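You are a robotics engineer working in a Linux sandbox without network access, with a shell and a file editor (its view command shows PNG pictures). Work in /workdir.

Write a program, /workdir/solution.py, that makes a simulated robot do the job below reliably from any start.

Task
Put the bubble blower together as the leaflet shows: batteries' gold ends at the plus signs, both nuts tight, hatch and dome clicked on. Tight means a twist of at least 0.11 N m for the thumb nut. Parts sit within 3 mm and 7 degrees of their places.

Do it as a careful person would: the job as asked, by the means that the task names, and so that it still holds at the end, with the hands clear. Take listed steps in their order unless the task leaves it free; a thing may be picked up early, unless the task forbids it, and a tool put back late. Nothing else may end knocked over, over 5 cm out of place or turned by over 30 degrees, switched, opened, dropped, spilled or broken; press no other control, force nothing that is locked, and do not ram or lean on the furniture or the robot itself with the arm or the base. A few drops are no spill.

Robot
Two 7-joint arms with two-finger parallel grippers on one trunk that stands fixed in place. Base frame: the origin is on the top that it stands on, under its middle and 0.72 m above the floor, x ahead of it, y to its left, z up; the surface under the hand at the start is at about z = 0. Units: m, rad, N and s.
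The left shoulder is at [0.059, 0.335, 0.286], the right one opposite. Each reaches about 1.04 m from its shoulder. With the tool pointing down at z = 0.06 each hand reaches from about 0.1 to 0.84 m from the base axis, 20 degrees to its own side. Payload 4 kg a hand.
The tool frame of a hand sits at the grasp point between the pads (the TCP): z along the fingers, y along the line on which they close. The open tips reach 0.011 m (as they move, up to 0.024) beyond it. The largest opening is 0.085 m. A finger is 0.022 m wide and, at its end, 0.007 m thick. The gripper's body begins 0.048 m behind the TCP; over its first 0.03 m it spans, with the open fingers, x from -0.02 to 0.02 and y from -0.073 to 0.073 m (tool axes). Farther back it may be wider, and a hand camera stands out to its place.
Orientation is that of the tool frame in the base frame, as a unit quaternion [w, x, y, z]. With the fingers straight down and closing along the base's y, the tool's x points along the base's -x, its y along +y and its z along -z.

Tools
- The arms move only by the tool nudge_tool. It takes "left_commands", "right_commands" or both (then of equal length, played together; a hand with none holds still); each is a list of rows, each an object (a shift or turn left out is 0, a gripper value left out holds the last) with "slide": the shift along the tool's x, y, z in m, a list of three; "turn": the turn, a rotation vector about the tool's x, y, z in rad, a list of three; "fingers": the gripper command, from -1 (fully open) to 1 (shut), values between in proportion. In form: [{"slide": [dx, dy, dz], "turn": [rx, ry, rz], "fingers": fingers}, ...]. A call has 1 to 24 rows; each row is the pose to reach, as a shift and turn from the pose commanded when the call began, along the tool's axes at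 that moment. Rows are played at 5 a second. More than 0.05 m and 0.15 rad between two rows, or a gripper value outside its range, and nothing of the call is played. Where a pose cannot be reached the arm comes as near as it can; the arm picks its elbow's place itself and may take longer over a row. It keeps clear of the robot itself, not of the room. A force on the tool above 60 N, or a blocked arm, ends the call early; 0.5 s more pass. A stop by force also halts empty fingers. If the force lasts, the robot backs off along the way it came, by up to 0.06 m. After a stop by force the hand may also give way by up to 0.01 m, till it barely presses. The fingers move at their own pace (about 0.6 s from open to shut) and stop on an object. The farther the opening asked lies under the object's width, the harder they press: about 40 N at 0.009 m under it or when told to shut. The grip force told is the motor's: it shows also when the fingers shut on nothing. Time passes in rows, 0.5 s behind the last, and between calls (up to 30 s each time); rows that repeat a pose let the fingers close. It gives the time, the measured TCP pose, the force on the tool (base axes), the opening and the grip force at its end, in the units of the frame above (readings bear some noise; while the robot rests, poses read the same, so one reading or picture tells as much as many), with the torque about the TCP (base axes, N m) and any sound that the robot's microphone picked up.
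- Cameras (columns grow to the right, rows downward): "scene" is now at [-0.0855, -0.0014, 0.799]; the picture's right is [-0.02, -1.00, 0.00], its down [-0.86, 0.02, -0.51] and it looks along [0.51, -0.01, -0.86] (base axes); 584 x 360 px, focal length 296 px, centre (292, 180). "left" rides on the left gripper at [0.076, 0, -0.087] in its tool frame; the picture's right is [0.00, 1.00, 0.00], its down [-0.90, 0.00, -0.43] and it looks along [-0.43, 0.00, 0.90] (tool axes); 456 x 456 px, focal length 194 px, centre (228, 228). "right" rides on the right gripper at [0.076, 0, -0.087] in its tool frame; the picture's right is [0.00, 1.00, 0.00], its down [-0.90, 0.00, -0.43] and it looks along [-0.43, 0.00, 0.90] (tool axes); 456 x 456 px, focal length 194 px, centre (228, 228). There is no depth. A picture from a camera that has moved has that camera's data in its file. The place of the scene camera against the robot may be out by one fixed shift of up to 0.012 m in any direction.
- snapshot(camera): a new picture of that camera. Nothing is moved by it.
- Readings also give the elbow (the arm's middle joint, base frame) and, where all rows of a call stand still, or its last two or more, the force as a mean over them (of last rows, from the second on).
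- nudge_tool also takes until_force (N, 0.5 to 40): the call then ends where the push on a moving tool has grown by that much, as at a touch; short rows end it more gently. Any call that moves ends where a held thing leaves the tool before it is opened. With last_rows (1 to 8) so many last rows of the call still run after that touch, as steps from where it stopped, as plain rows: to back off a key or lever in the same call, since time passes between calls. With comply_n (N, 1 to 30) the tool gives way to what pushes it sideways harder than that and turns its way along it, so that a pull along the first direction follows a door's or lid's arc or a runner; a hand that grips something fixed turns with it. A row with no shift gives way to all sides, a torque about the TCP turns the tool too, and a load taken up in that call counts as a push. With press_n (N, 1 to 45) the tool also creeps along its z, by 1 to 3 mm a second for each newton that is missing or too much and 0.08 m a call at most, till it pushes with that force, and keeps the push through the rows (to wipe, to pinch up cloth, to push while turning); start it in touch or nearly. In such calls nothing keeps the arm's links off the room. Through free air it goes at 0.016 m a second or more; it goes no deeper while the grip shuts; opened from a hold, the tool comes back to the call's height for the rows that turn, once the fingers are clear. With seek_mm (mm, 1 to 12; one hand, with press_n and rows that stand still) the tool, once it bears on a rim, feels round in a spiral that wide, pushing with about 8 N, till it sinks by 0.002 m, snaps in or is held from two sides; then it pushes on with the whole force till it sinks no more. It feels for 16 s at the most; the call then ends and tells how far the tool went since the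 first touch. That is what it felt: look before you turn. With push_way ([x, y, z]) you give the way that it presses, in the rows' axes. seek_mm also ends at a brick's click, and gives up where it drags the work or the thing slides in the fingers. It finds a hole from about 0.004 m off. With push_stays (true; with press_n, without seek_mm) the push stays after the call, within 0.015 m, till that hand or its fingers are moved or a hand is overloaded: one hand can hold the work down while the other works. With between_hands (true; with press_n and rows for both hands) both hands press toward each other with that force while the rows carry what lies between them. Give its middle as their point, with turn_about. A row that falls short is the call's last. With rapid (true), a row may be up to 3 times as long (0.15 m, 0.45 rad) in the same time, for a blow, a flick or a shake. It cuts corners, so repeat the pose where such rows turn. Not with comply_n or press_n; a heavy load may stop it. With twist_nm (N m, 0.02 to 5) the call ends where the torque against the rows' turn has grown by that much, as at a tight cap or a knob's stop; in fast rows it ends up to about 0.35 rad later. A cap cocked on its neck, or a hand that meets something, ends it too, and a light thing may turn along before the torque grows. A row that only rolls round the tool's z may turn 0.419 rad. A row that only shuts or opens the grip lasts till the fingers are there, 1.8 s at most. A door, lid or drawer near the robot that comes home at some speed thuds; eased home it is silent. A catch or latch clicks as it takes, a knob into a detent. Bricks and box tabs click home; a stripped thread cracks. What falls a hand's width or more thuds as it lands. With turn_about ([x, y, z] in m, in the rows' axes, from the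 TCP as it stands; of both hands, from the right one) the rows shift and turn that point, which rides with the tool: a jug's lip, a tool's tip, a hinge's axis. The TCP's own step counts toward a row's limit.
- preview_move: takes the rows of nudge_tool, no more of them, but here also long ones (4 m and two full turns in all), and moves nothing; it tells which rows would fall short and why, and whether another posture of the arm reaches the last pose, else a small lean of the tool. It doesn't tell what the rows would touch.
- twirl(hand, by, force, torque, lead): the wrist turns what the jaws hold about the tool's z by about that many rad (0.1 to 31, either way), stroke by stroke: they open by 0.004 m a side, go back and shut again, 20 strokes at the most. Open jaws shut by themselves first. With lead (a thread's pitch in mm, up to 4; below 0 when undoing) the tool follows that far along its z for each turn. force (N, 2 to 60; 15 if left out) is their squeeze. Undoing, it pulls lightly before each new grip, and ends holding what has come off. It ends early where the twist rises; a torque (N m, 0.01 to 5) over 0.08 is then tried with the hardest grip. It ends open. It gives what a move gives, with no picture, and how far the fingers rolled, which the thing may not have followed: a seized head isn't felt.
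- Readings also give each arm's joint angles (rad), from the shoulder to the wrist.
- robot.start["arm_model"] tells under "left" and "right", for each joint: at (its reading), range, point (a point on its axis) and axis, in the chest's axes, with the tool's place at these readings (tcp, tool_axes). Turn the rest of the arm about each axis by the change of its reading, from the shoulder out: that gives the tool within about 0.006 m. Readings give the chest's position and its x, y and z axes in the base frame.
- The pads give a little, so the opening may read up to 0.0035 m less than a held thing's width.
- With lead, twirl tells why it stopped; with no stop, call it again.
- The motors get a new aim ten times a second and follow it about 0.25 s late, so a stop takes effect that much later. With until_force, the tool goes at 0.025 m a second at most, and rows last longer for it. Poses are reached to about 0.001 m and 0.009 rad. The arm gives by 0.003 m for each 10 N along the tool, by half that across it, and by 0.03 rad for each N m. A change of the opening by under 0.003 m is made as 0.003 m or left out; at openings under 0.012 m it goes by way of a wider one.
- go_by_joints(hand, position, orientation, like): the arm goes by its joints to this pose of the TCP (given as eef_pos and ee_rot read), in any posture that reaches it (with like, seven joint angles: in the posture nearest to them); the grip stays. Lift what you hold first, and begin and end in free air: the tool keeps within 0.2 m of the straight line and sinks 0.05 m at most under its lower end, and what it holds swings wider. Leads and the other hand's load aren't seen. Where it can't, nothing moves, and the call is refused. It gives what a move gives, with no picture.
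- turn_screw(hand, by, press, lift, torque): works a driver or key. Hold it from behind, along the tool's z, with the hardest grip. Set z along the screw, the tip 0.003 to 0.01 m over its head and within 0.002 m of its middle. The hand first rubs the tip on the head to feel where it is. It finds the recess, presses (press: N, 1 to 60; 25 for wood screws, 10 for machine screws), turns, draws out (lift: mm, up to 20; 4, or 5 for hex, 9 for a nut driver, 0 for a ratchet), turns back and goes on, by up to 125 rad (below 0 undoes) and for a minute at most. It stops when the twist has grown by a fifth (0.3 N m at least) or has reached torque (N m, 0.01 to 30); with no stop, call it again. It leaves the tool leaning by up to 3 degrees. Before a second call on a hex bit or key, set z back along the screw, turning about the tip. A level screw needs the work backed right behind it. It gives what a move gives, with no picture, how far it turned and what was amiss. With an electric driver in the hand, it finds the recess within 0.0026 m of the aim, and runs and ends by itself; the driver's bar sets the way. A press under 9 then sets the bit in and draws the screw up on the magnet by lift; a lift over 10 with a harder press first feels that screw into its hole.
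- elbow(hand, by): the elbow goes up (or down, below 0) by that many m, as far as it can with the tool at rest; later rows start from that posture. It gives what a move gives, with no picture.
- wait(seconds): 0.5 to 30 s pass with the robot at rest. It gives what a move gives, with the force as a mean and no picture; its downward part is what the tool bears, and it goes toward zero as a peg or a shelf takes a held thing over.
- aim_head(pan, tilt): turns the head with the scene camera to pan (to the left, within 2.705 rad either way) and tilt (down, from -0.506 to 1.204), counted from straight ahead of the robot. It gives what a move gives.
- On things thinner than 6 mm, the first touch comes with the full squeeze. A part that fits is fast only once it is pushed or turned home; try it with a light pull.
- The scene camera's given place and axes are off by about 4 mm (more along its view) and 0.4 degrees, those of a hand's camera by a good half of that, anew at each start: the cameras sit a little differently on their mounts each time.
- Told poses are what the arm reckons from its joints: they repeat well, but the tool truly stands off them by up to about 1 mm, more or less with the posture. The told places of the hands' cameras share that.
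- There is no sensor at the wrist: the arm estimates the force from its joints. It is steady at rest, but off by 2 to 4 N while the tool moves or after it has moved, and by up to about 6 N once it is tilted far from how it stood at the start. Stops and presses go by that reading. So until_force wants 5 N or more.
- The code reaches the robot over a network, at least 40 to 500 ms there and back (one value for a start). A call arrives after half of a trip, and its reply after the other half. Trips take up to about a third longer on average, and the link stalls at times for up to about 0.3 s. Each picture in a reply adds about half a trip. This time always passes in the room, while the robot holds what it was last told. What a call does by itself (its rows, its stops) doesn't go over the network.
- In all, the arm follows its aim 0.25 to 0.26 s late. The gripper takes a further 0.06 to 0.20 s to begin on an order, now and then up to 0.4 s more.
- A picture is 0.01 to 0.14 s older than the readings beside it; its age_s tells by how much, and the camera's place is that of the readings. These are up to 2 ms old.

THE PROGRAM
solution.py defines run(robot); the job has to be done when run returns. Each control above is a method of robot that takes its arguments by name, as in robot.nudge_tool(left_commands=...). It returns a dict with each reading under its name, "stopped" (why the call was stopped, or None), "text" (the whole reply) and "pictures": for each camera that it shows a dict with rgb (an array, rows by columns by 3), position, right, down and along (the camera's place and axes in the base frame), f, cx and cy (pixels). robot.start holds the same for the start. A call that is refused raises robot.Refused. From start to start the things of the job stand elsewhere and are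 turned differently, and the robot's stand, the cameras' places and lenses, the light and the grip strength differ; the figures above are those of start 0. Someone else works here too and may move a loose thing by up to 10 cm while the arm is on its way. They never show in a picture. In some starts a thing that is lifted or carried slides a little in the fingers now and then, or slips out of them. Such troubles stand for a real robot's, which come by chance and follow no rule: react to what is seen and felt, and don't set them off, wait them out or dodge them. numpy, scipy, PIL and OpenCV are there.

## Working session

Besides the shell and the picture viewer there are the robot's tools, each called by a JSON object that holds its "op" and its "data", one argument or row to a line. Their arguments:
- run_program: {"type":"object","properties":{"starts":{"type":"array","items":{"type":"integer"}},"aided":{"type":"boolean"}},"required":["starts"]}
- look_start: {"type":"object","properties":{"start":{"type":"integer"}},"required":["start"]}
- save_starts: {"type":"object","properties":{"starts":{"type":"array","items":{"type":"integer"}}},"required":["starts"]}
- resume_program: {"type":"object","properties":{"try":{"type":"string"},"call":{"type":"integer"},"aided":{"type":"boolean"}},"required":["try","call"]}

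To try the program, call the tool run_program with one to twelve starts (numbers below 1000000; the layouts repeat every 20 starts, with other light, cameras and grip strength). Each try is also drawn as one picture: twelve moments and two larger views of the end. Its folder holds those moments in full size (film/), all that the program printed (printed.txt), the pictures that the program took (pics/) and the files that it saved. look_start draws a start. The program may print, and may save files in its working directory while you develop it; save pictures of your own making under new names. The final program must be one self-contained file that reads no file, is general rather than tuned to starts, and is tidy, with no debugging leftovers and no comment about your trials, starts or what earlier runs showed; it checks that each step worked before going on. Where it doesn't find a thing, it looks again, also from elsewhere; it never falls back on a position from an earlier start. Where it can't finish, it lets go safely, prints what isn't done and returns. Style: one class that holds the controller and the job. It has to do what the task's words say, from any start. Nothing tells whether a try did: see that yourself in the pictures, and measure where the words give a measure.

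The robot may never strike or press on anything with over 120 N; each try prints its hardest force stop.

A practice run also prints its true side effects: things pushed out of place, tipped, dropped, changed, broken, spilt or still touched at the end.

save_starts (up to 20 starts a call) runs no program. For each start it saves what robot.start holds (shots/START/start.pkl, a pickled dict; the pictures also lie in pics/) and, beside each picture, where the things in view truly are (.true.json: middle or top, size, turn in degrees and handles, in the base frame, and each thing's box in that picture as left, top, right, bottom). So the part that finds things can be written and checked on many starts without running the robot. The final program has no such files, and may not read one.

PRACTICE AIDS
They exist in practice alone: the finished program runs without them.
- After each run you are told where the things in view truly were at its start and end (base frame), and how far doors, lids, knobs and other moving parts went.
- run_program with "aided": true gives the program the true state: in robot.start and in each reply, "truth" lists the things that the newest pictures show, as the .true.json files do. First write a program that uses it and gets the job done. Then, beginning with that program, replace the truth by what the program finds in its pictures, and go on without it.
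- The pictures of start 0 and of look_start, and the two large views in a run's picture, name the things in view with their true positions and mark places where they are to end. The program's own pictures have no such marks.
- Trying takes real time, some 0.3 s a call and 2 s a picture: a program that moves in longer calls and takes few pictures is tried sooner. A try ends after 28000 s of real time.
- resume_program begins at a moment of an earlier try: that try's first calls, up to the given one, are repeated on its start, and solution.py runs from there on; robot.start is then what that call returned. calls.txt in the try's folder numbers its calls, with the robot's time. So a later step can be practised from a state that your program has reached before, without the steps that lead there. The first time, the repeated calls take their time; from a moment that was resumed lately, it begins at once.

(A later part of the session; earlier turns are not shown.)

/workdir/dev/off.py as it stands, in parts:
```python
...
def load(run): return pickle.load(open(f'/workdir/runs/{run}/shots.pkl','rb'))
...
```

View /tmp/chk_a.png

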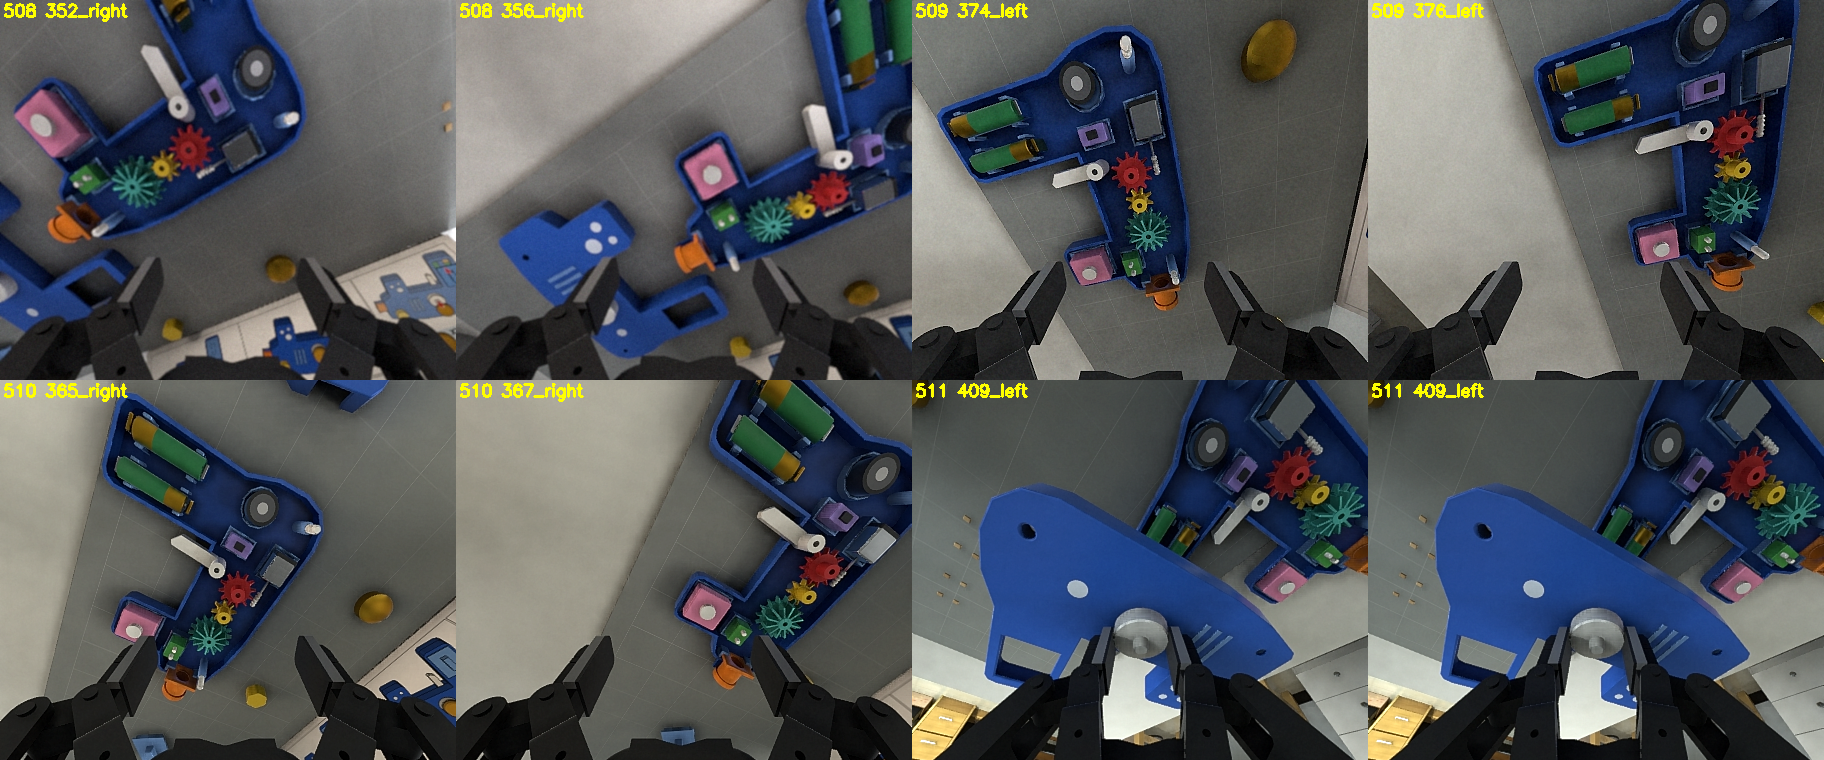

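View /tmp/chk_b.png

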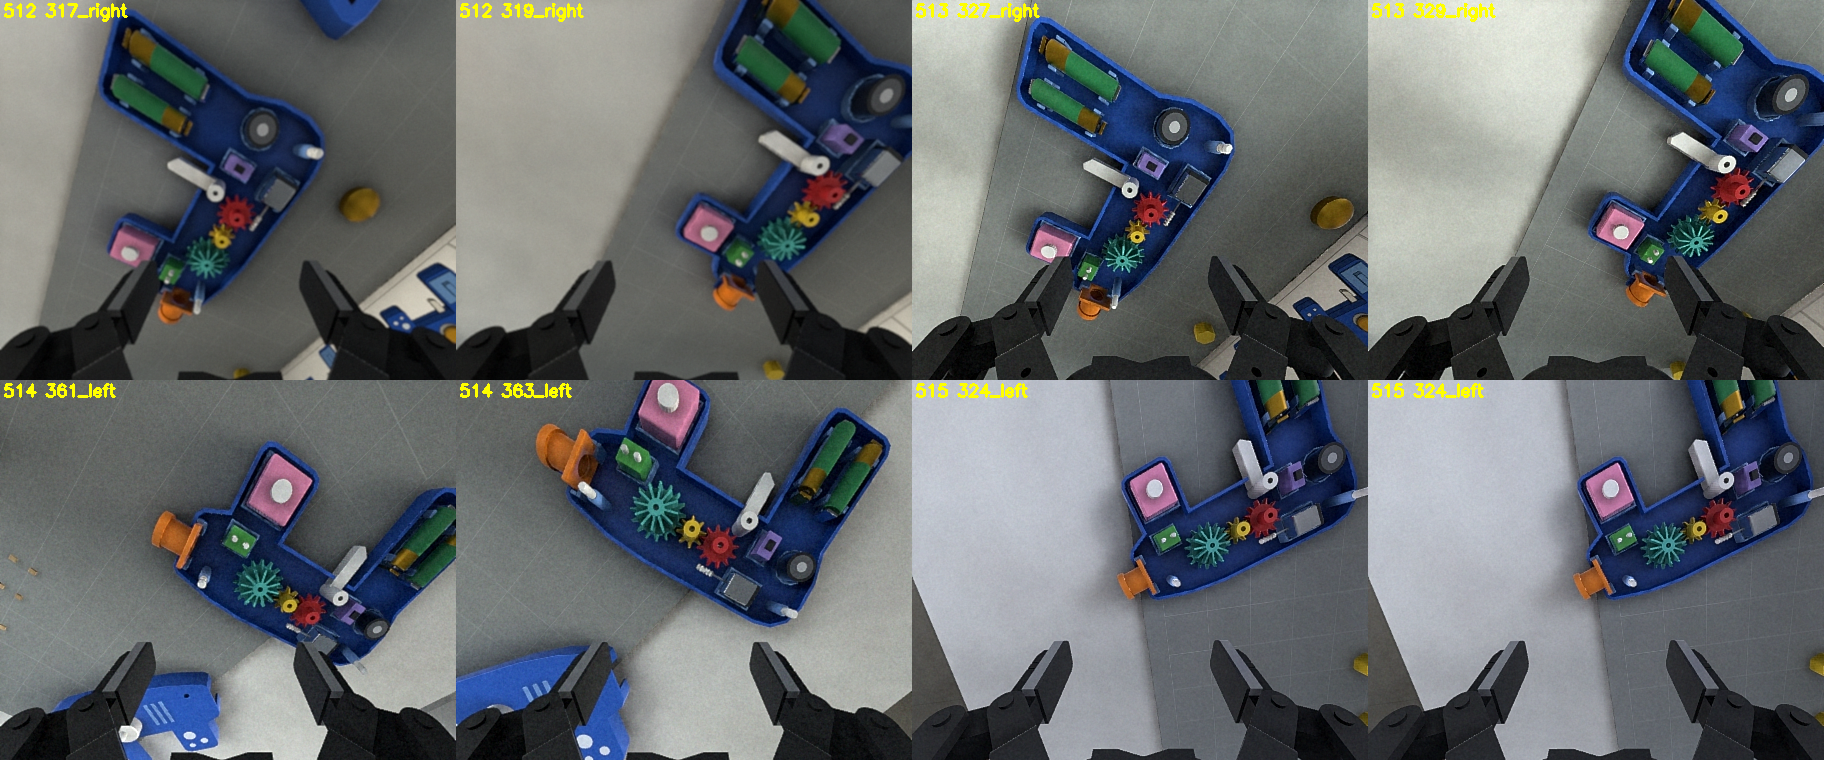

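```bash
cd /workdir && cat dev/ps.py; ls runs/050_start506/pics/*.png | tail -12; ls runs/050_start506/film; grep -n "def \|^class " solution.py | sed -n 1,200p
```

```text
"""ps.py RUN first last [step] : sheet of the program's pictures"""
import sys,glob,json,cv2,numpy as np,os
run,a,b=sys.argv[1],int(sys.argv[2]),int(sys.argv[3]); st=int(sys.argv[4]) if len(sys.argv)>4 else 1
fs=[f for f in sorted(glob.glob(f'/workdir/runs/{run}/pics/*.png')) if a<=int(os.path.basename(f).split('_')[0])<=b][::st]
ims=[]
for f in fs:
    j=json.load(open(f[:-3]+'json')); im=cv2.resize(np.clip(cv2.imread(f)*1.3,0,255).astype(np.uint8),(300,300),interpolation=cv2.INTER_AREA)
    cv2.putText(im,os.path.basename(f)[:-4]+' '+str([round(x*1000) for x in j['position']]),(3,14),0,0.45,(0,255,255),1); ims.append(im)
while len(ims)%5: ims.append(ims[0]*0)
cv2.imwrite('/tmp/ps.png',np.vstack([np.hstack(ims[k:k+5]) for k in range(0,len(ims),5)]))
runs/050_start506/pics/493_right.png
runs/050_start506/pics/498_right.png
runs/050_start506/pics/501_right.png
runs/050_start506/pics/503_right.png
runs/050_start506/pics/506_right.png
runs/050_start506/pics/508_right.png
runs/050_start506/pics/515_right.png
runs/050_start506/pics/519_right.png
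runs/050_start506/pics/521_right.png
runs/050_start506/pics/524_right.png
runs/050_start506/pics/526_right.png
runs/050_start506/pics/534_right.png
00_0s.png
01_42s.png
02_100s.png
03_142s.png
04_201s.png
05_276s.png
06_343s.png
07_476s.png
08_670s.png
09_878s.png
10_977s.png
11_1123s.png
24:def shift(x=0.0, y=0.0, z=0.0):
30:def spin(x=0.0, y=0.0, z=0.0):
37:def raised(pose, by):
41:def frame(axes, position):
48:def inverse(pose):
55:def apply(pose, points):
59:def turn_of(pose):
63:def step_of(pose):
68:def stepped(step):
72:def yaw_of(pose):
76:def tilt_of(pose):
80:def wrap(angle, period=2 * math.pi):
84:def unit(vectors):
90:def ring(radius, count=24, x=0.0, y=0.0, phase=0.0):
95:def rect(width, depth, x=0.0, y=0.0):
99:def grown(outline, by):
108:def sweep(outline, profile, paint, capped=True, place=None):
119:def prism(outline, low, high, paint, place=None):
123:def patch(outline, height, paint, place=None):
129:def placed(solids, pose):
134:def build(solids):
155:def cloud_of(mesh, spacing=2 * MM):
168:def resting_faces(mesh):
198:def seat(x, y, z, yaw=0):
214:def lying(height):
218:def post(radius, low, high, paint, x=0.0, y=0.0, count=16):
222:def block(width, depth, low, high, paint, x=0.0, y=0.0):
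226:def hole(radius):
231:def pocket(outline, floor, top):
235:def stud_solids():
240:def body_solids():
261:def cover_solids():
271:def gear_solids(count, paint, phase=0.0):
279:def part_solids():
311:def grip(width, yaws, heights, x=0.0, y=0.0):
316:def pinch(width, way, low, high):
325:def round_pinch(width, low, high):
329:def flat_pinch(radius, low, high):
334:def box_pinches(width, depth, low, high):
339:def kind(looks, seats, depth, grips, pinches, rolls=1, proud=0):
345:def catalogue():
395:def told_pose(picture):
399:def make_view(picture, mount):
412:def to_pixels(view, points):
417:def project(view, points):
421:def cast(view, pixels, height):
429:def look_up(image, pixels):
434:def clipped(polygon, near=0.01):
445:def render(view, things, zoom=2, whole=False):
486:def edge_marks(view, mesh, pose, others=(), spacing=2.0):
504:    def read(image, offset):
526:def place_marks(view, marks, pose):
535:def edge_profiles(view, marks, pixels, normals, reach):
547:def edge_peaks(view, marks, pose, reach):
561:def soft_match(peaks, moved, blur):
568:def solve_step(blocks, stiffness, error, blurs):
587:def spread(across, up, tilt, yaw):
592:def share_matched(blocks, step):
598:def fit(views, mesh, guess, sigmas, others=(), rounds=FINE):
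612:def rough_mount(views, mesh, guess, others):
624:def fit_mount(views, mesh, guess, others):
644:def apart(view, mesh, one, other):
664:def inside(box, points, margin=0.0):
668:def widen(mask, pixels):
672:def is_grey(paint):
676:def likeness(view, paint, pixels=...):
688:def measure(view):
707:def explain(view, known):
721:def sample(view, image, points):
730:def chart(views, images, grid):
736:def level_grid(height):
742:def relief_of(known):
751:def height_at(relief, points):
756:def disc(radius):
760:def evidence(view, mesh):
771:def likely_spots(views, mesh, relief, count):
784:def sphere(count):
791:def facing(way):
797:def face_marks(view, mesh, pose, others=(), zoom=1):
806:def aspects_of(mesh, count=70):
823:def attitudes(mesh):
835:def righted(mesh, pose):
845:def features(view, mesh, spot, axes, half):
859:def search(views, mesh, spot, ceiling, count=6):
894:def differ(mesh, one, other):
900:def paint_likeness(view, mesh, pose, others):
908:def judge(views, mesh, pose, others):
923:def paint_share(views, mesh, pose, others):
930:def best_views(views, point, radius, count=4, least=0.0):
940:def settled(mesh, pose, ground):
948:def rested(mesh, pose):
956:def refine(views, mesh, guess, relief, others):
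971:def locate(views, mesh, spot, relief, others):
982:def stencil(outline, mesh, yaw, border):
990:def locate_shell(views, mesh, heights):
1029:def upright(yaw, tilt=0.0):
1034:def viewpoint(point, distance, yaw, tilt):
1040:def lifted(tool, by):
1046:def read_arm(model, chest):
1052:def forward(arm, joints):
1064:def follow(arm, joints, target, rounds=12):
1077:def slack(arm, joints):
1086:def posture(arm, target):
1100:def swing_and_roll(start, end):
1107:def line(start, end, step=0.045, laps=0):
1120:def tip_of(width):
1125:def gripper_boxes(width):
1135:def box_distance(boxes, points):
1142:def clearance(tool, width, points):
1149:def lowest(tool, width):
1156:def above_ground(tool, width):
1165:def tube(start, end, radius):
1173:def gripper_mesh(width):
1192:def holds(mesh, tilt):
1203:def askew(mesh, downs):
1210:def releases(mesh, turn, places, width):
1222:def pinches_along(mesh, pose, pinch, turn):
1239:def pinches(mesh, pose):
1253:def nips_along(mesh, turn):
1270:def nips(mesh, pose):
1289:def middle_of(thing):
1293:def poised(mesh, pose, way):
1299:def overlap(one, other):
1305:class Assembler:
1312:    def __init__(self, robot):
1327:    def note(self, reply):
1340:    def carry(self):
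1345:    def tool(self):
1349:    def width(self):
1352:    def joints(self, hand):
1355:    def play(self, poses, width=None, **options):
1367:    def glide(self, target, step=0.02, **options):
1370:    def set_fingers(self, width):
1373:    def obstacles(self, hand, without=None):
1387:    def room_at(self, tool, width, points):
1395:    def foot_at(self, tool, width):
1400:    def runs(self, poses):
1410:    def route(self, target, width):
1436:    def straighten(self):
1447:    def travel(self, targets, width=None):
1473:    def park(self):
1479:    def use(self, hand):
1489:    def look(self):
1501:    def look_from(self, targets):
1505:    def aims(self, place, point):
1516:    def circle(self, point, count=4, height=0.165):
1524:    def tours(self):
1532:    def around(self, point, radius, without=None):
1537:    def others(self, thing):
1542:    def place_body(self, pose):
1548:    def refit_body(self, views, sigmas=spread(3, 1, 0.2, 1.5), rounds=COARSE, moved=np.eye(4)):
1554:    def find_body(self, tours):
1570:    def refind_body(self, views):
1575:    def calibrate(self):
1599:    def steps_left(self):
1603:    def loose(self, name):
1606:    def missing(self):
1611:    def lose(self, thing):
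1616:    def sits(self, thing, step, slop=2.6 * MM):
1624:    def file(self, thing, pose):
1631:    def confirm(self, thing, views):
1642:    def discover(self, views, names):
1660:    def take_stock(self, views):
1680:    def seek(self):
1694:    def reach(self, hand, tool):
1701:    def strain(self, hand, tool, width, points, needed):
1707:    def pick(self, way, mesh, pose, hand, points, reach):
1722:    def direct(self, thing, pose, place, hand, tilt):
1743:    def indirect(self, thing, pose, grips=pinches):
1755:    def plan(self, thing, place):
1764:    def free_spots(self, opening):
1786:    def helps(self, thing, pose, place):
1795:    def lookouts(self, thing, way):
1806:    def take(self, thing, way):
1836:    def check_load(self, view):
1847:    def let_go(self, opening):
1852:    def set_down(self, by, opening):
1860:    def put_down(self, place):
1874:    def sight(self, tool):
1879:    def overlook(self, goal):
1889:    def approach(self, goal):
1903:    def insert(self, goal):
1905:        def tool_at(point, offset=(0, 0)):
1932:    def twirl(self, by, torque):
1937:    def wind_back(self, centre):
1944:    def track_body(self):
1952:    def run_down(self, place):
1969:    def tighten(self):
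1981:    def click(self):
1989:    def install(self, step):
2013:    def verify(self, thing):
2021:    def trigger_offset(self):
2033:    def stroke_trigger(self, offset, depth):
2046:    def centre_trigger(self):
2058:    def assemble(self):
2078:    def work(self):
2090:    def withdraw(self):
2096:    def run(self):
2107:def run(robot):
```

View /workdir/runs/050_start506/film.png

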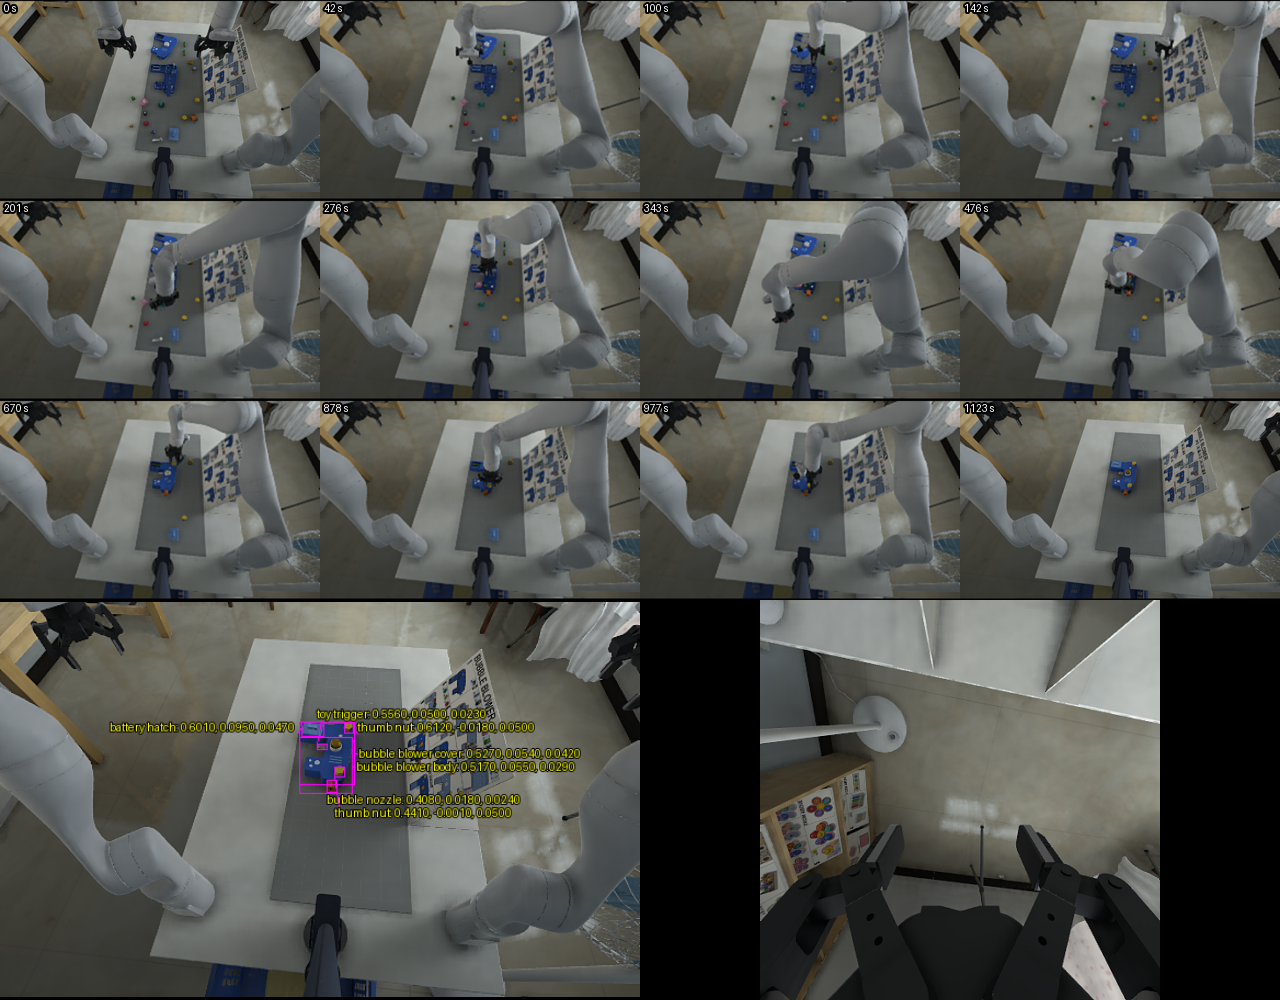

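```bash
cd /workdir && python dev/ps.py 050_start506 490 540 && cp /tmp/ps.png /tmp/ps506.png; sed -n 1800,2108p solution.py; tail -40 runs/050_start506/calls.txt
```

```text
        for far in (0.06, 0.03, 0.0):
            lookout = shift(*(far * np.cross(grasp[:3, 1], [0, 0, 1]) + [0, 0, 0.05])) @ grasp
            if (posture(self.arms[self.hand], lookout)[1] > 0.05
                    and all(clearance(pose, opening, points) > needed for pose in line(above, lookout, 0.008))):
                yield lookout

    def take(self, thing, way):
        """Looks closely at the thing and grips it. Tells whether the hand holds it."""
        mesh, opening, others = thing.mesh, way.width + way.gap, self.others(thing)
        doubt = 1 if way.goal is not None else 3
        if not self.travel(self.lookouts(thing, way), opening):
            self.shunned.append(thing.pose @ way.hold)
            return False
        views = [self.look()]
        pose, share = fit(views, mesh, thing.pose, spread(3, 1, 0.7 * doubt, 5), others, COARSE)
        if share < 0.48:
            return False
        grasp, above = pose @ way.hold, poised(mesh, pose, way)
        can_lift = self.runs(line(self.tool, grasp) + line(grasp, raised(grasp, 0.06), 0.02))
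        if can_lift and self.glide(above, 0.03) and self.glide(grasp, 0.005, until_force=12):
            views.append(self.look())
            pose, share = fit(views, mesh, pose, spread(1, 0.7, 0.5 * doubt, 2), others)
            self.set_fingers(0.0)
            view = self.look()
            held = inverse(view.tool) @ pose
            guess = view.tool @ shift(y=-apply(held, way.centre)[1]) @ held
            pose, share = fit([view], mesh, guess, doubt * spread(0.8, 0.1, 0.3, 2), others)
            if abs(self.width - way.width) < 1.5 * MM * doubt and share > 0.45 - 0.05 * doubt:
                thing.pose = pose
                self.load = Bag(thing=thing, pose=inverse(view.tool) @ pose, width=self.width, opening=way.width + 4 * MM)
                return True
            self.set_fingers(opening)
        self.shunned.append(grasp)
        self.glide(above)
        return False

    def check_load(self, view):
        """Measures the held part anew. Tells whether it still sits in the fingers as it was taken."""
        thing = self.load.thing
        pose, share = fit([view], thing.mesh, thing.pose, spread(0.8, 0.1, 0.5, 2), self.others(thing))
        moved = apart(view, thing.mesh, pose, thing.pose)
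        if share < 0.4 or moved > 1.2 or abs(self.width - self.load.width) > 2 * MM:
            return False
        self.load.pose = inverse(view.tool) @ pose
        self.carry()
        return True

    def let_go(self, opening):
        self.load = None
        self.set_fingers(opening)
        self.glide(raised(self.tool, 0.045), 0.012)

    def set_down(self, by, opening):
        """Lowers the held part by this much or until it touches, and lets go of it."""
        thing = self.load.thing
        self.glide(raised(self.tool, -by), 0.002, until_force=6)
        if self.load:
            self.let_go(opening)
            self.lose(thing)

    def put_down(self, place):
        """Sets the held part on a free spot, if possible one from which it can be taken further; else where it is."""
        thing, opening = self.load.thing, min(WIDEST, self.width + 0.018)
        spots = list(itertools.islice(self.free_spots(opening), 20))
        helpful = (spot for spot in spots if self.helps(thing, spot[1], place))
        for tool, _ in itertools.islice(itertools.chain(helpful, spots), 5):
            if self.travel([raised(tool, 0.014)]):
                self.set_down(self.tool[2, 3] - tool[2, 3] + 0.5 * MM, opening)
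            if not self.load:
                return
        self.set_down(self.foot_at(self.tool, self.width), self.load.opening)

    # ------------------------------------------------------------ putting in

    def sight(self, tool):
        """How much of the body's edges would show past the held part from a pose of the hand."""
        screens = [(gripper_mesh(self.width), tool), (self.load.thing.mesh, tool @ self.load.pose)]
        return edge_marks(Bag(camera=tool @ EYE, screens=screens, **LENS), self.body.mesh, self.body.pose).worth.sum()

    def overlook(self, goal):
        """Poses from which the body shows beside the held part, the best first."""
        tool = raised(self.body.pose @ goal, max(0.056 - goal[2, 3], 0.024)) @ inverse(self.load.pose)
        ahead = -unit(tool[:3, 0] * [1, 1, 0])
        poses = [shift(*(0.03 * ahead)) @ tool, tool]
        if self.load.thing.mesh.name == "cover":
            steps = [far * ahead + np.cross(ahead, [0, 0, side]) for far in (0.14, 0.07, 0) for side in (0, 0.12, -0.12)]
            poses = sorted((raised(shift(*step) @ tool, 0.03) for step in steps), key=self.sight, reverse=True)
        return [pose for pose in poses if posture(self.arms[self.hand], pose)[1] > 0.05]

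    def approach(self, goal):
        """Brings the held part near its place and measures both. Gives the view from there, or None."""
        for _ in range(2):
            if not self.load or not self.travel(self.overlook(goal)):
                break
            view = self.look()
            if not self.check_load(view):
                break
            if self.refit_body([view]):
                return view
            if not self.refind_body([view]):
                break
        return None

    def insert(self, goal):
        """Lowers the held part into its place. Tells whether it got as far as it goes without being fastened."""
        def tool_at(point, offset=(0, 0)):
            return self.body.pose @ shift(*offset) @ goal @ shift(*point) @ inverse(self.load.pose)

        mesh, views = self.load.thing.mesh, [self.approach(goal)]
        if not views[0]:
            return False
        hover = mesh.path[0] + [0, 0, 2.5 * MM]
        over = raised(tool_at(hover), self.tool[2, 3] - tool_at(hover)[2, 3])
        if not self.play(line(self.tool, over, 0.03) + [over] + line(over, tool_at(hover), 0.012)):
            return False
        for offset in np.array([(0, 0), (0, 0), (0.6, 0), (-0.6, 0), (0, 0.6), (0, -0.6)]) * MM:
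            views.append(self.look())
            if not self.check_load(views[-1]):
                break
            self.refit_body(views, spread(1, 0.5, 0.15, 0.5), FINE)
            poses = [tool_at(point, offset) for point in mesh.path]
            self.heard = ""
            self.play(poses[:1] * 2 + sum((line(a, b, 0.005) for a, b in zip(poses, poses[1:])), []), until_force=7)
            if self.load and self.tool[2, 3] - poses[-1][2, 3] < mesh.proud + 2.5 * MM:
                return True
            if not self.load or not self.glide(tool_at(hover), 0.005):
                break
            views = []
        else:
            self.trusted.discard(self.hand)
        return False

    def twirl(self, by, torque):
        """Turns the nut between the fingers. Tells whether its twist rose to the torque."""
        self.note(self.robot.twirl(hand=self.hand, by=by, force=15, torque=torque, lead=math.copysign(THREAD_PITCH, by)))
        return "rose to the torque" in str(self.state["stopped"])

    def wind_back(self, centre):
        """Rolls the open hand back round a point by whole lobes of the nut, until the wrist has room for a stroke."""
        arm = self.arms[self.hand]
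        back = LOBE * round((self.joints(self.hand)[6] * np.sign(arm.axes[6] @ arm.tool[:3, 2]) + STROKE / 2) / LOBE)
        pose = shift(*centre) @ upright(yaw_of(self.tool @ DOWN))
        self.play([pose @ spin(z=-roll) for roll in np.linspace(0, back, 2 + int(abs(back) / 0.35))])

    def track_body(self):
        """Measures the body anew, which the nut may drag round with it. Gives the angle by which it has turned."""
        view, heading, pivot = self.look(), yaw_of(self.body.pose), shift(*self.tool[:2, 3])
        for turn in np.arange(0, -STROKE, -6 * DEG):
            if self.refit_body([view], spread(3, 0.5, 0.15, 3), moved=pivot @ spin(z=turn) @ inverse(pivot)):
                break
        return abs(wrap(yaw_of(self.body.pose) - heading))

    def run_down(self, place):
        """Turns the held nut stroke by stroke until it is snug. Tells whether it went all the way down the thread."""
        proud = self.load.thing.pose[2, 3] - (self.body.pose @ place)[2, 3]
        self.load, start, turns = None, self.tool[:3, 3], 0.0
        for _ in range(42):
            risen = self.twirl(STROKE, SNUG)
            turns += self.state["fingers rolled"] / (2 * math.pi)
            sunk = min(turns * THREAD_PITCH * MM, proud)
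            self.wind_back(start - [0, 0, sunk])
            dragged = self.track_body() > 15 * DEG
            if (risen or dragged) and sunk > proud - 2.5 * MM:
                return True
            if risen:
                self.twirl(-2 * math.pi * (turns + 0.5), TIGHT)
                break
        return False

    def tighten(self):
        """Tightens the snug nut by short turns, as far as the toy's hold on the mat allows. Tells whether it is tight."""
        torque = TIGHT
        for _ in range(4):
            risen, dragged = self.twirl(0.3, torque), self.track_body() > 4 * DEG
            if risen:
                return True
            if dragged and torque == JUST_TIGHT:
                raise RuntimeError("the toy turns with the nut before it is tight")
            torque = JUST_TIGHT if dragged else torque
        return False

    def click(self):
        """Pushes the held part home and eases off again. Tells whether it snapped in."""
        for push in (20, 30):
            if self.load and "snap" not in self.heard:
                self.glide(raised(self.tool, -0.02), 0.001, until_force=push)
                self.glide(raised(self.tool, max(0.0, self.state[self.hand + "_contact_force"][2] - 3) * GIVE), 0.003)
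        return "snap" in self.heard

    def install(self, step):
        """One attempt to bring a part nearer to being in its place. What goes wrong leaves the part loose or lost."""
        name, place = LEAFLET[step]
        things = sorted(self.loose(name), key=lambda thing: np.linalg.norm((thing.pose - self.body.pose @ place)[:3, 3]))
        ways = ((thing, self.plan(thing, place)) for thing in things)
        thing, way = next(((thing, way) for thing, way in ways if way), (things[0], None))
        if way:
            self.use(way.hand)
            if way.hand not in self.trusted:
                self.calibrate()
        else:
            self.shunned = []
        if not way or not self.take(thing, way):
            return self.lose(thing)
        on_thread = name == "nut" and self.sits(thing, step, thing.mesh.proud + 2 * MM)
        if not on_thread and (way.goal is None or not self.insert(way.goal)):
            return self.put_down(place) if self.load else None
        opening = self.load.opening
        fast = self.run_down(place) and self.tighten() if name == "nut" else step > COVER_STEP and self.click()
        self.let_go(max(opening, self.width))
        thing.pose, thing.step = self.body.pose @ (place if way.goal is None else way.goal), step
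        if not fast:
            self.verify(thing)

    def verify(self, thing):
        """Looks from two sides whether a part that was let go is in its place."""
        step, views = thing.step, [self.look()] + self.circle(middle_of(thing), 1)
        self.refit_body(views)
        self.confirm(thing, views)
        if step > COVER_STEP:
            thing.step = step if thing.mesh.name != "nut" and self.sits(thing, step, 1.2 * MM) else None

    def trigger_offset(self):
        """How far the trigger's end lies to the side of its place, or None if it does not show."""
        mesh, place = self.shapes["trigger"], dict(LEAFLET)["trigger"]
        point = apply(self.body.pose @ place, TRIGGER_END)
        views = self.look_from(self.aims(point + self.body.pose[:3, :3] @ [0.02, -0.02, 0.16], point))
        if not views or not self.refit_body(views):
            self.refind_body(views)
            return None
        place = self.body.pose @ place
        pose, share = fit(views, mesh, place, spread(2, 1, 3, 5), self.around(point, mesh.radius), COARSE)
        return apply(inverse(place) @ pose, TRIGGER_END)[0] if share > 0.5 else None

    def stroke_trigger(self, offset, depth):
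        """Sets the shut fingertips on the trigger's end and draws it sideways by that offset to its place."""
        place = self.body.pose @ dict(LEAFLET)["trigger"] @ shift(*TRIGGER_END) @ shift(x=5 * MM, z=tip_of(0) - depth)
        ends = [place @ upright(yaw) for yaw in (0, math.pi)]
        ends = sorted((end for end in ends if self.reach(self.hand, end)), key=lambda end: abs(self.reach(self.hand, end).roll))
        for end in ends:
            start = shift(*(offset * place[:3, 0])) @ end
            if self.travel([raised(start, 0.04)], 0.0):
                if self.glide(raised(start, 5 * MM), 0.012) and self.glide(start, 0.002, until_force=10):
                    self.glide(end, 0.001)
                self.glide(raised(self.tool, 0.045), 0.012)
                return

    def centre_trigger(self):
        """The trigger swings freely on its pin while the toy is worked on. Brings it back to the middle of its slot."""
        for depth in np.array([1.2, 1.5, 2, 2.5, 3]) * MM:
            offset = self.trigger_offset()
            if offset is not None and abs(offset) < 2 * MM:
                return
            if offset is not None:
                self.stroke_trigger(offset, depth)
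        raise RuntimeError("the trigger does not sit straight")

    # ------------------------------------------------------------ the whole job

    def assemble(self):
        tries, reviewed = [0] * len(LEAFLET), False
        while self.steps_left():
            step = self.steps_left()[0]
            name = LEAFLET[step][0]
            tries[step] += 1
            if tries[step] > MOST_TRIES:
                raise RuntimeError(f"the {name} does not go into its place")
            if step > COVER_STEP > self.body.step:
                self.body.mesh, self.body.step = self.shapes["closed toy"], COVER_STEP
                self.things = [thing for thing in self.things if thing.step is None or thing is self.body]
            if self.leads or not self.loose(name):
                self.seek()
            elif step == COVER_STEP and not reviewed:
                self.take_stock(self.circle(middle_of(self.body)))
                reviewed = True
            else:
                self.install(step)
                reviewed = False

    def work(self):
        self.use("right")
        views = self.find_body(self.tours())
        self.things.append(self.body)
        self.discover(views, ["cover"])
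        self.calibrate()
        for view in views:
            view.camera = view.told @ self.mounts[self.hand]
        self.take_stock(views)
        self.assemble()
        self.centre_trigger()

    def withdraw(self):
        """Lowers whatever the hand still holds until it touches, lets go, and moves the hand clear."""
        if self.load:
            self.set_down(self.foot_at(self.tool, self.width), self.load.opening)
        self.park()

    def run(self):
        troubles = []
        for stage in (self.work, self.withdraw):
            try:
                stage()
            except Exception as trouble:
                troubles.append(str(trouble))
        left = [f"{LEAFLET[step][0]} (step {step + 1})" for step in self.steps_left()]
        print("Not done: " + "; ".join(troubles + left) if troubles else "The bubble blower is put together.")


def run(robot):
    Assembler(robot).run()
444 1051.7 s elbow
445 1054.2 s nudge_tool
446 1054.6 s snapshot
447 1056.3 s nudge_tool
448 1058.0 s nudge_tool
449 1058.4 s snapshot
450 1060.1 s nudge_tool
451 1060.5 s snapshot
452 1062.1 s nudge_tool
453 1064.7 s nudge_tool
454 1065.1 s snapshot
455 1067.1 s nudge_tool
456 1067.5 s snapshot
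457 1069.7 s nudge_tool
458 1073.5 s nudge_tool
459 1074.6 s nudge_tool
460 1075.9 s nudge_tool
461 1077.8 s nudge_tool
462 1080.8 s nudge_tool
463 1081.2 s snapshot
464 1082.8 s nudge_tool
465 1084.5 s nudge_tool
466 1084.9 s snapshot
467 1086.6 s nudge_tool
468 1087.0 s snapshot
469 1088.6 s nudge_tool
470 1093.2 s nudge_tool
471 1093.5 s snapshot
472 1095.5 s nudge_tool
473 1095.9 s snapshot
474 1097.8 s nudge_tool
475 1102.3 s nudge_tool
476 1103.5 s nudge_tool
477 1104.9 s nudge_tool
478 1106.6 s nudge_tool
479 1108.4 s elbow
480 1110.2 s nudge_tool
481 1110.5 s snapshot
482 1117.6 s nudge_tool
483 1122.9 s nudge_tool
```

View /tmp/ps506.png

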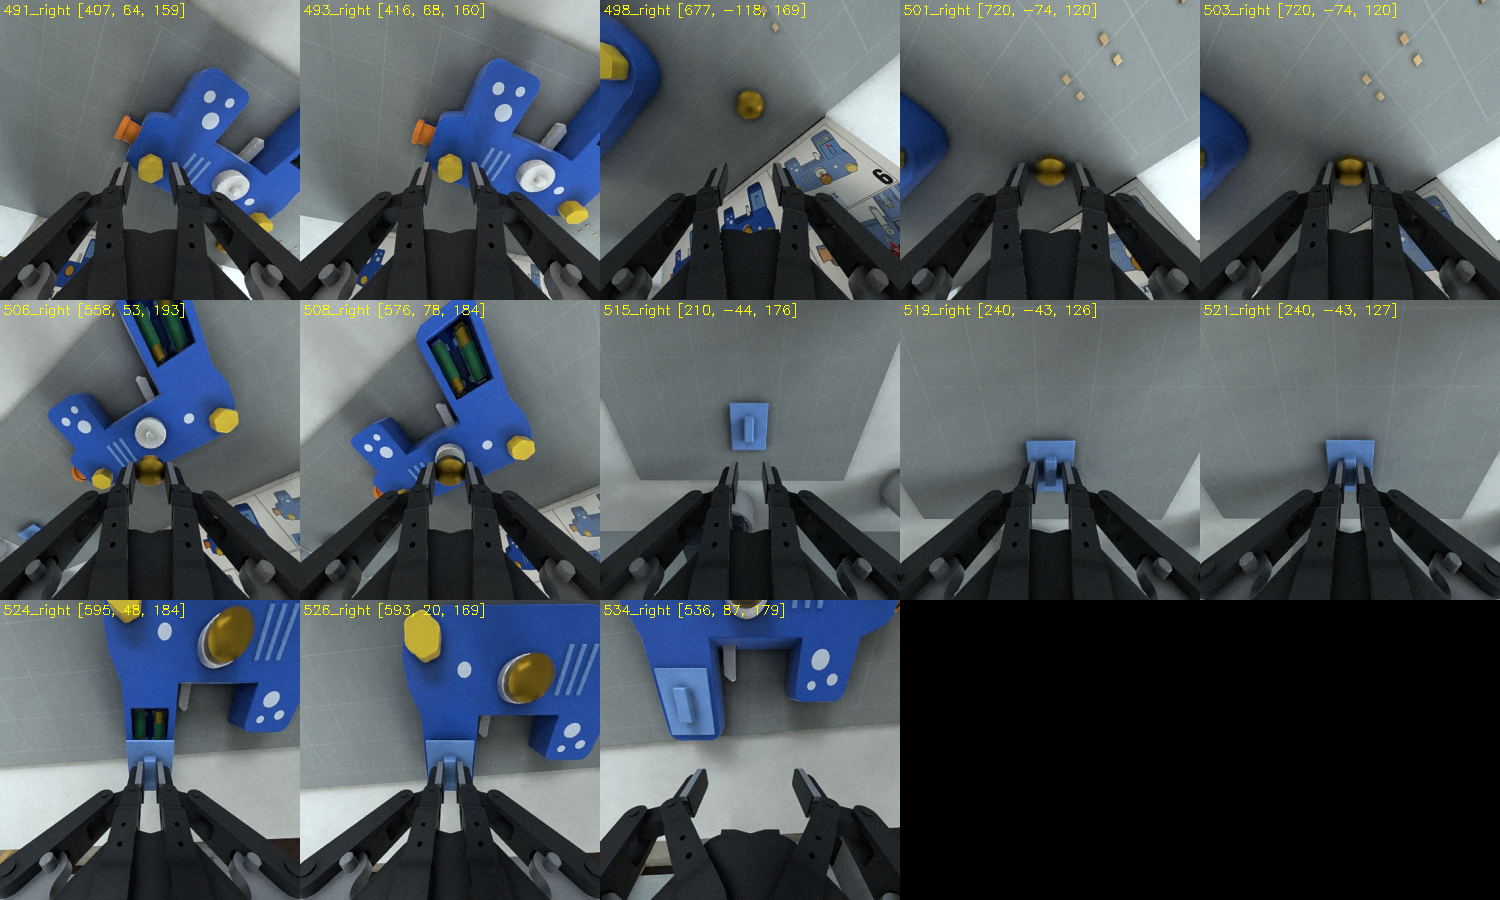

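```bash
cd /workdir && cat > dev/grips.py <<'E'
"""grips.py RUN... : pictures taken right after the fingers shut (two pictures in a row from one place)"""
import sys,glob,json,os,cv2,numpy as np
rows=[]
for run in sys.argv[1:]:
    fs=sorted(f for f in glob.glob(f'/workdir/runs/{run}/pics/*.png') if not os.path.basename(f).startswith('000'))
    P=[np.array(json.load(open(f[:-3]+'json'))['position']) for f in fs]
    g=[k for k in range(2,len(fs)) if np.linalg.norm(P[k]-P[k-1])<0.0025 and P[k-2][2]-P[k-1][2]>0.025 and np.linalg.norm(P[k-2]-P[k-1])<0.12]
    print(run,len(g),[os.path.basename(fs[k]).split('_')[0] for k in g])
    t=[]
    for k in g:
        im=np.clip(cv2.imread(fs[k])[200:320,168:288]*1.5,0,255).astype(np.uint8); im=cv2.resize(im,(76,76),interpolation=cv2.INTER_AREA)
        cv2.putText(im,os.path.basename(fs[k]).split('_')[0],(1,10),0,0.35,(0,255,255),1); t.append(im)
    lab=np.zeros((76,40,3),np.uint8); cv2.putText(lab,run[-3:],(1,40),0,0.55,(255,255,255),1)
    rows.append(np.hstack([lab]+t))
w=max(r.shape[1] for r in rows)
cv2.imwrite('/tmp/grips.png',np.vstack([np.pad(r,((0,2),(0,w-r.shape[1]),(0,0))) for r in rows]))
E
python dev/grips.py $(ls runs | grep -E '^05[01]_')
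```

```text
050_start500 19 ['046', '068', '090', '122', '131', '151', '160', '175', '194', '214', '238', '258', '277', '297', '328', '347', '426', '506', '523']
050_start501 17 ['048', '071', '093', '119', '139', '159', '178', '210', '229', '249', '280', '305', '339', '362', '441', '518', '536']
050_start502 17 ['049', '070', '092', '115', '135', '155', '175', '194', '214', '233', '265', '291', '324', '346', '425', '502', '519']
050_start503 18 ['052', '074', '098', '119', '140', '160', '188', '211', '230', '250', '269', '288', '307', '348', '368', '450', '527', '544']
050_start504 22 ['046', '085', '105', '126', '148', '168', '190', '214', '233', '254', '273', '292', '314', '333', '352', '380', '406', '433', '454', '533', '627', '644']
050_start505 19 ['046', '073', '094', '118', '154', '174', '196', '215', '235', '254', '273', '296', '322', '342', '374', '396', '474', '551', '568']
050_start506 17 ['048', '070', '091', '116', '136', '156', '178', '197', '217', '236', '268', '294', '323', '343', '426', '503', '521']
050_start507 24 ['051', '083', '103', '126', '152', '172', '191', '215', '224', '241', '260', '279', '298', '321', '352', '378', '392', '422', '457', '476', '498', '576', '652', '669']
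051_start508 20 ['049', '059', '075', '096', '118', '138', '147', '161', '181', '202', '221', '240', '272', '297', '327', '366', '387', '471', '548', '566']
051_start509 20 ['051', '072', '098', '119', '145', '166', '175', '192', '211', '231', '250', '269', '300', '326', '358', '383', '402', '481', '558', '575']
051_start510 18 ['050', '075', '096', '117', '155', '179', '211', '233', '252', '271', '290', '322', '346', '374', '397', '476', '553', '570']
051_start511 22 ['045', '068', '089', '110', '145', '154', '168', '192', '211', '231', '251', '275', '294', '313', '335', '358', '377', '406', '425', '503', '583', '603']
051_start512 18 ['045', '066', '088', '109', '118', '142', '162', '181', '201', '221', '240', '271', '297', '330', '350', '430', '507', '525']
051_start513 18 ['046', '067', '090', '113', '133', '153', '172', '192', '211', '231', '250', '282', '308', '340', '359', '439', '518', '540']
051_start514 19 ['049', '070', '107', '127', '151', '169', '189', '209', '228', '248', '267', '286', '311', '343', '372', '392', '475', '555', '572']
051_start515 18 ['047', '068', '090', '112', '132', '153', '173', '192', '212', '231', '253', '273', '293', '331', '351', '431', '521', '538']
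```

View /tmp/grips.png

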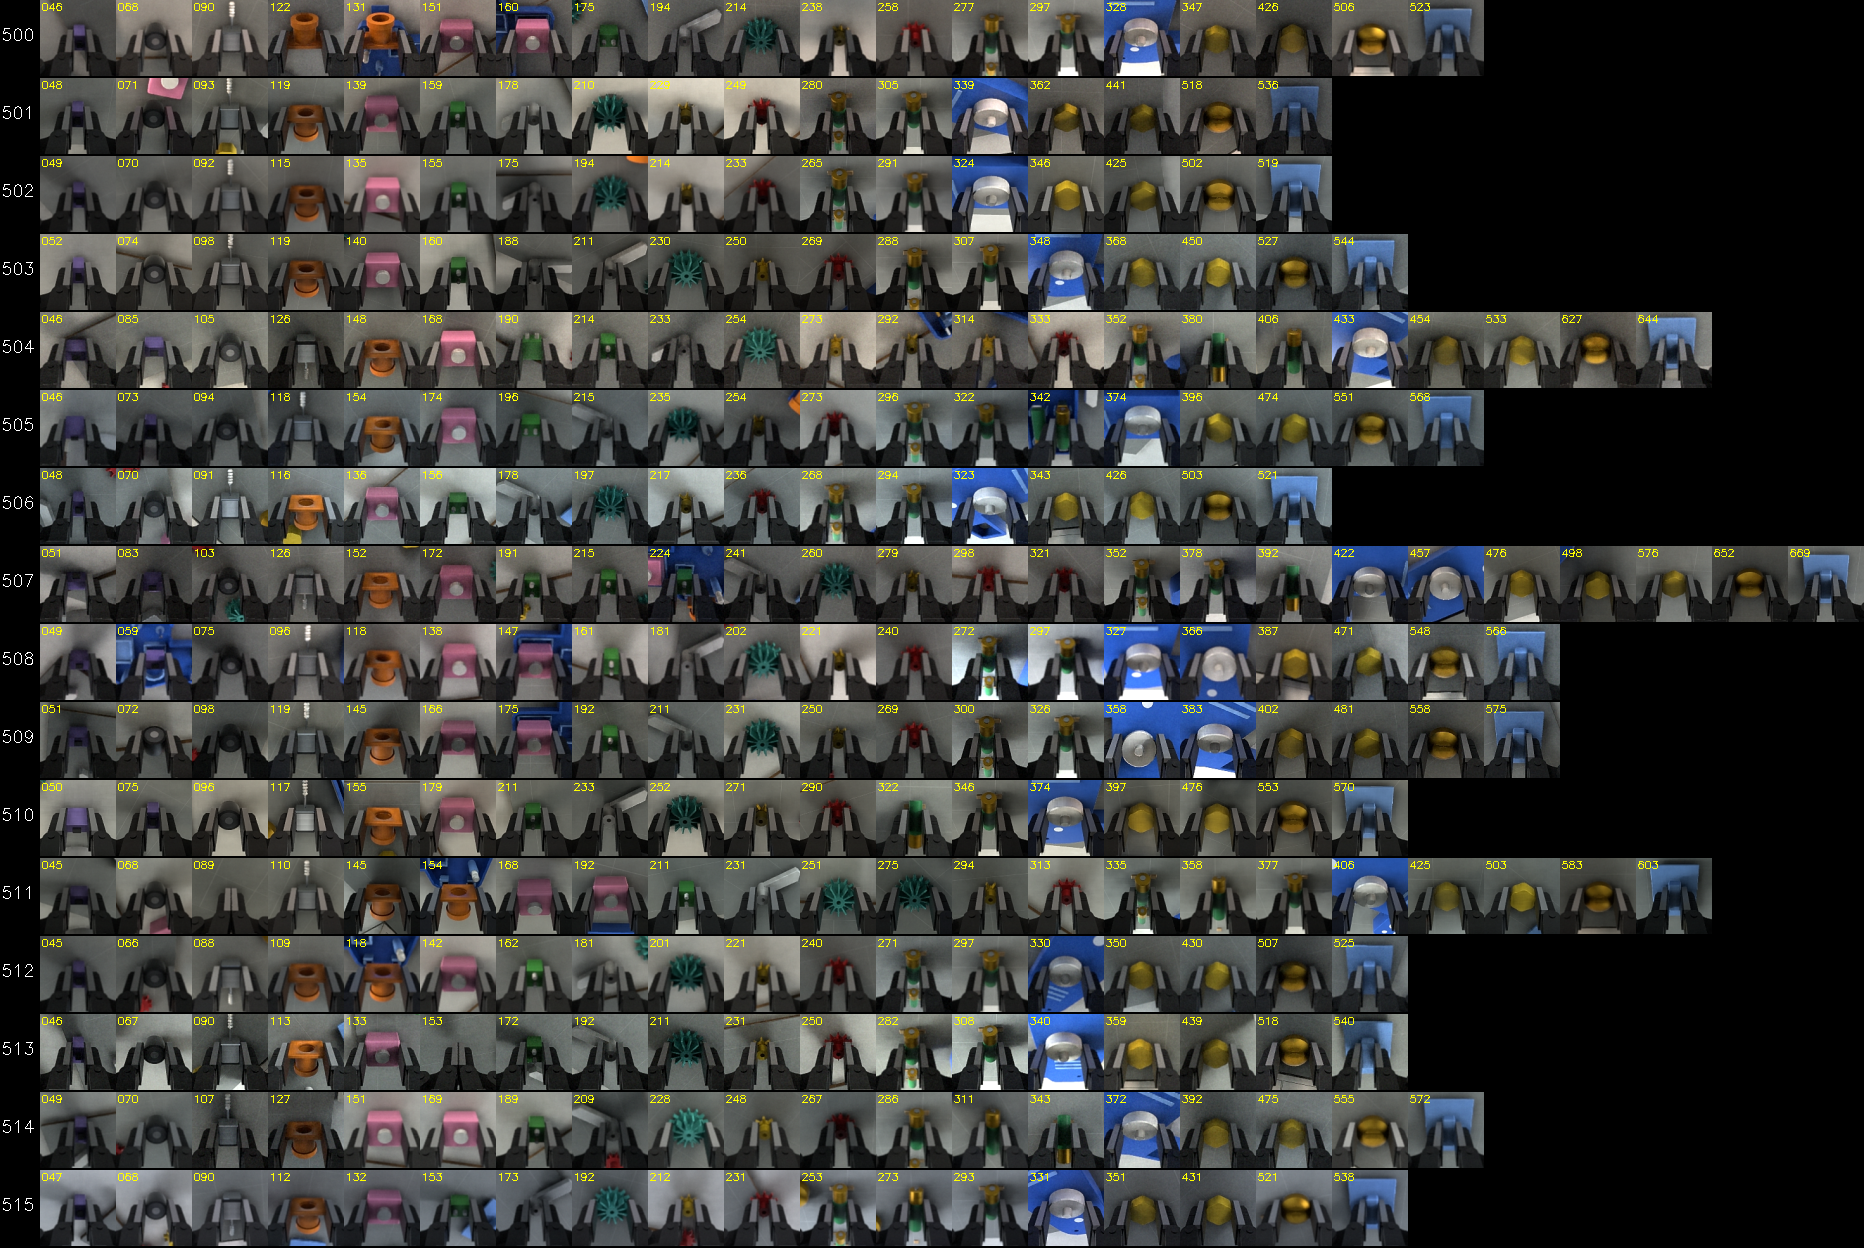

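```bash
cd /workdir && python dev/ps.py 050_start504 270 318 && cp /tmp/ps.png /tmp/p1.png; python dev/ps.py 050_start505 318 358 && cp /tmp/ps.png /tmp/p2.png; python dev/ps.py 050_start507 420 500 && cp /tmp/ps.png /tmp/p3.png
```

```text
(no output)
```

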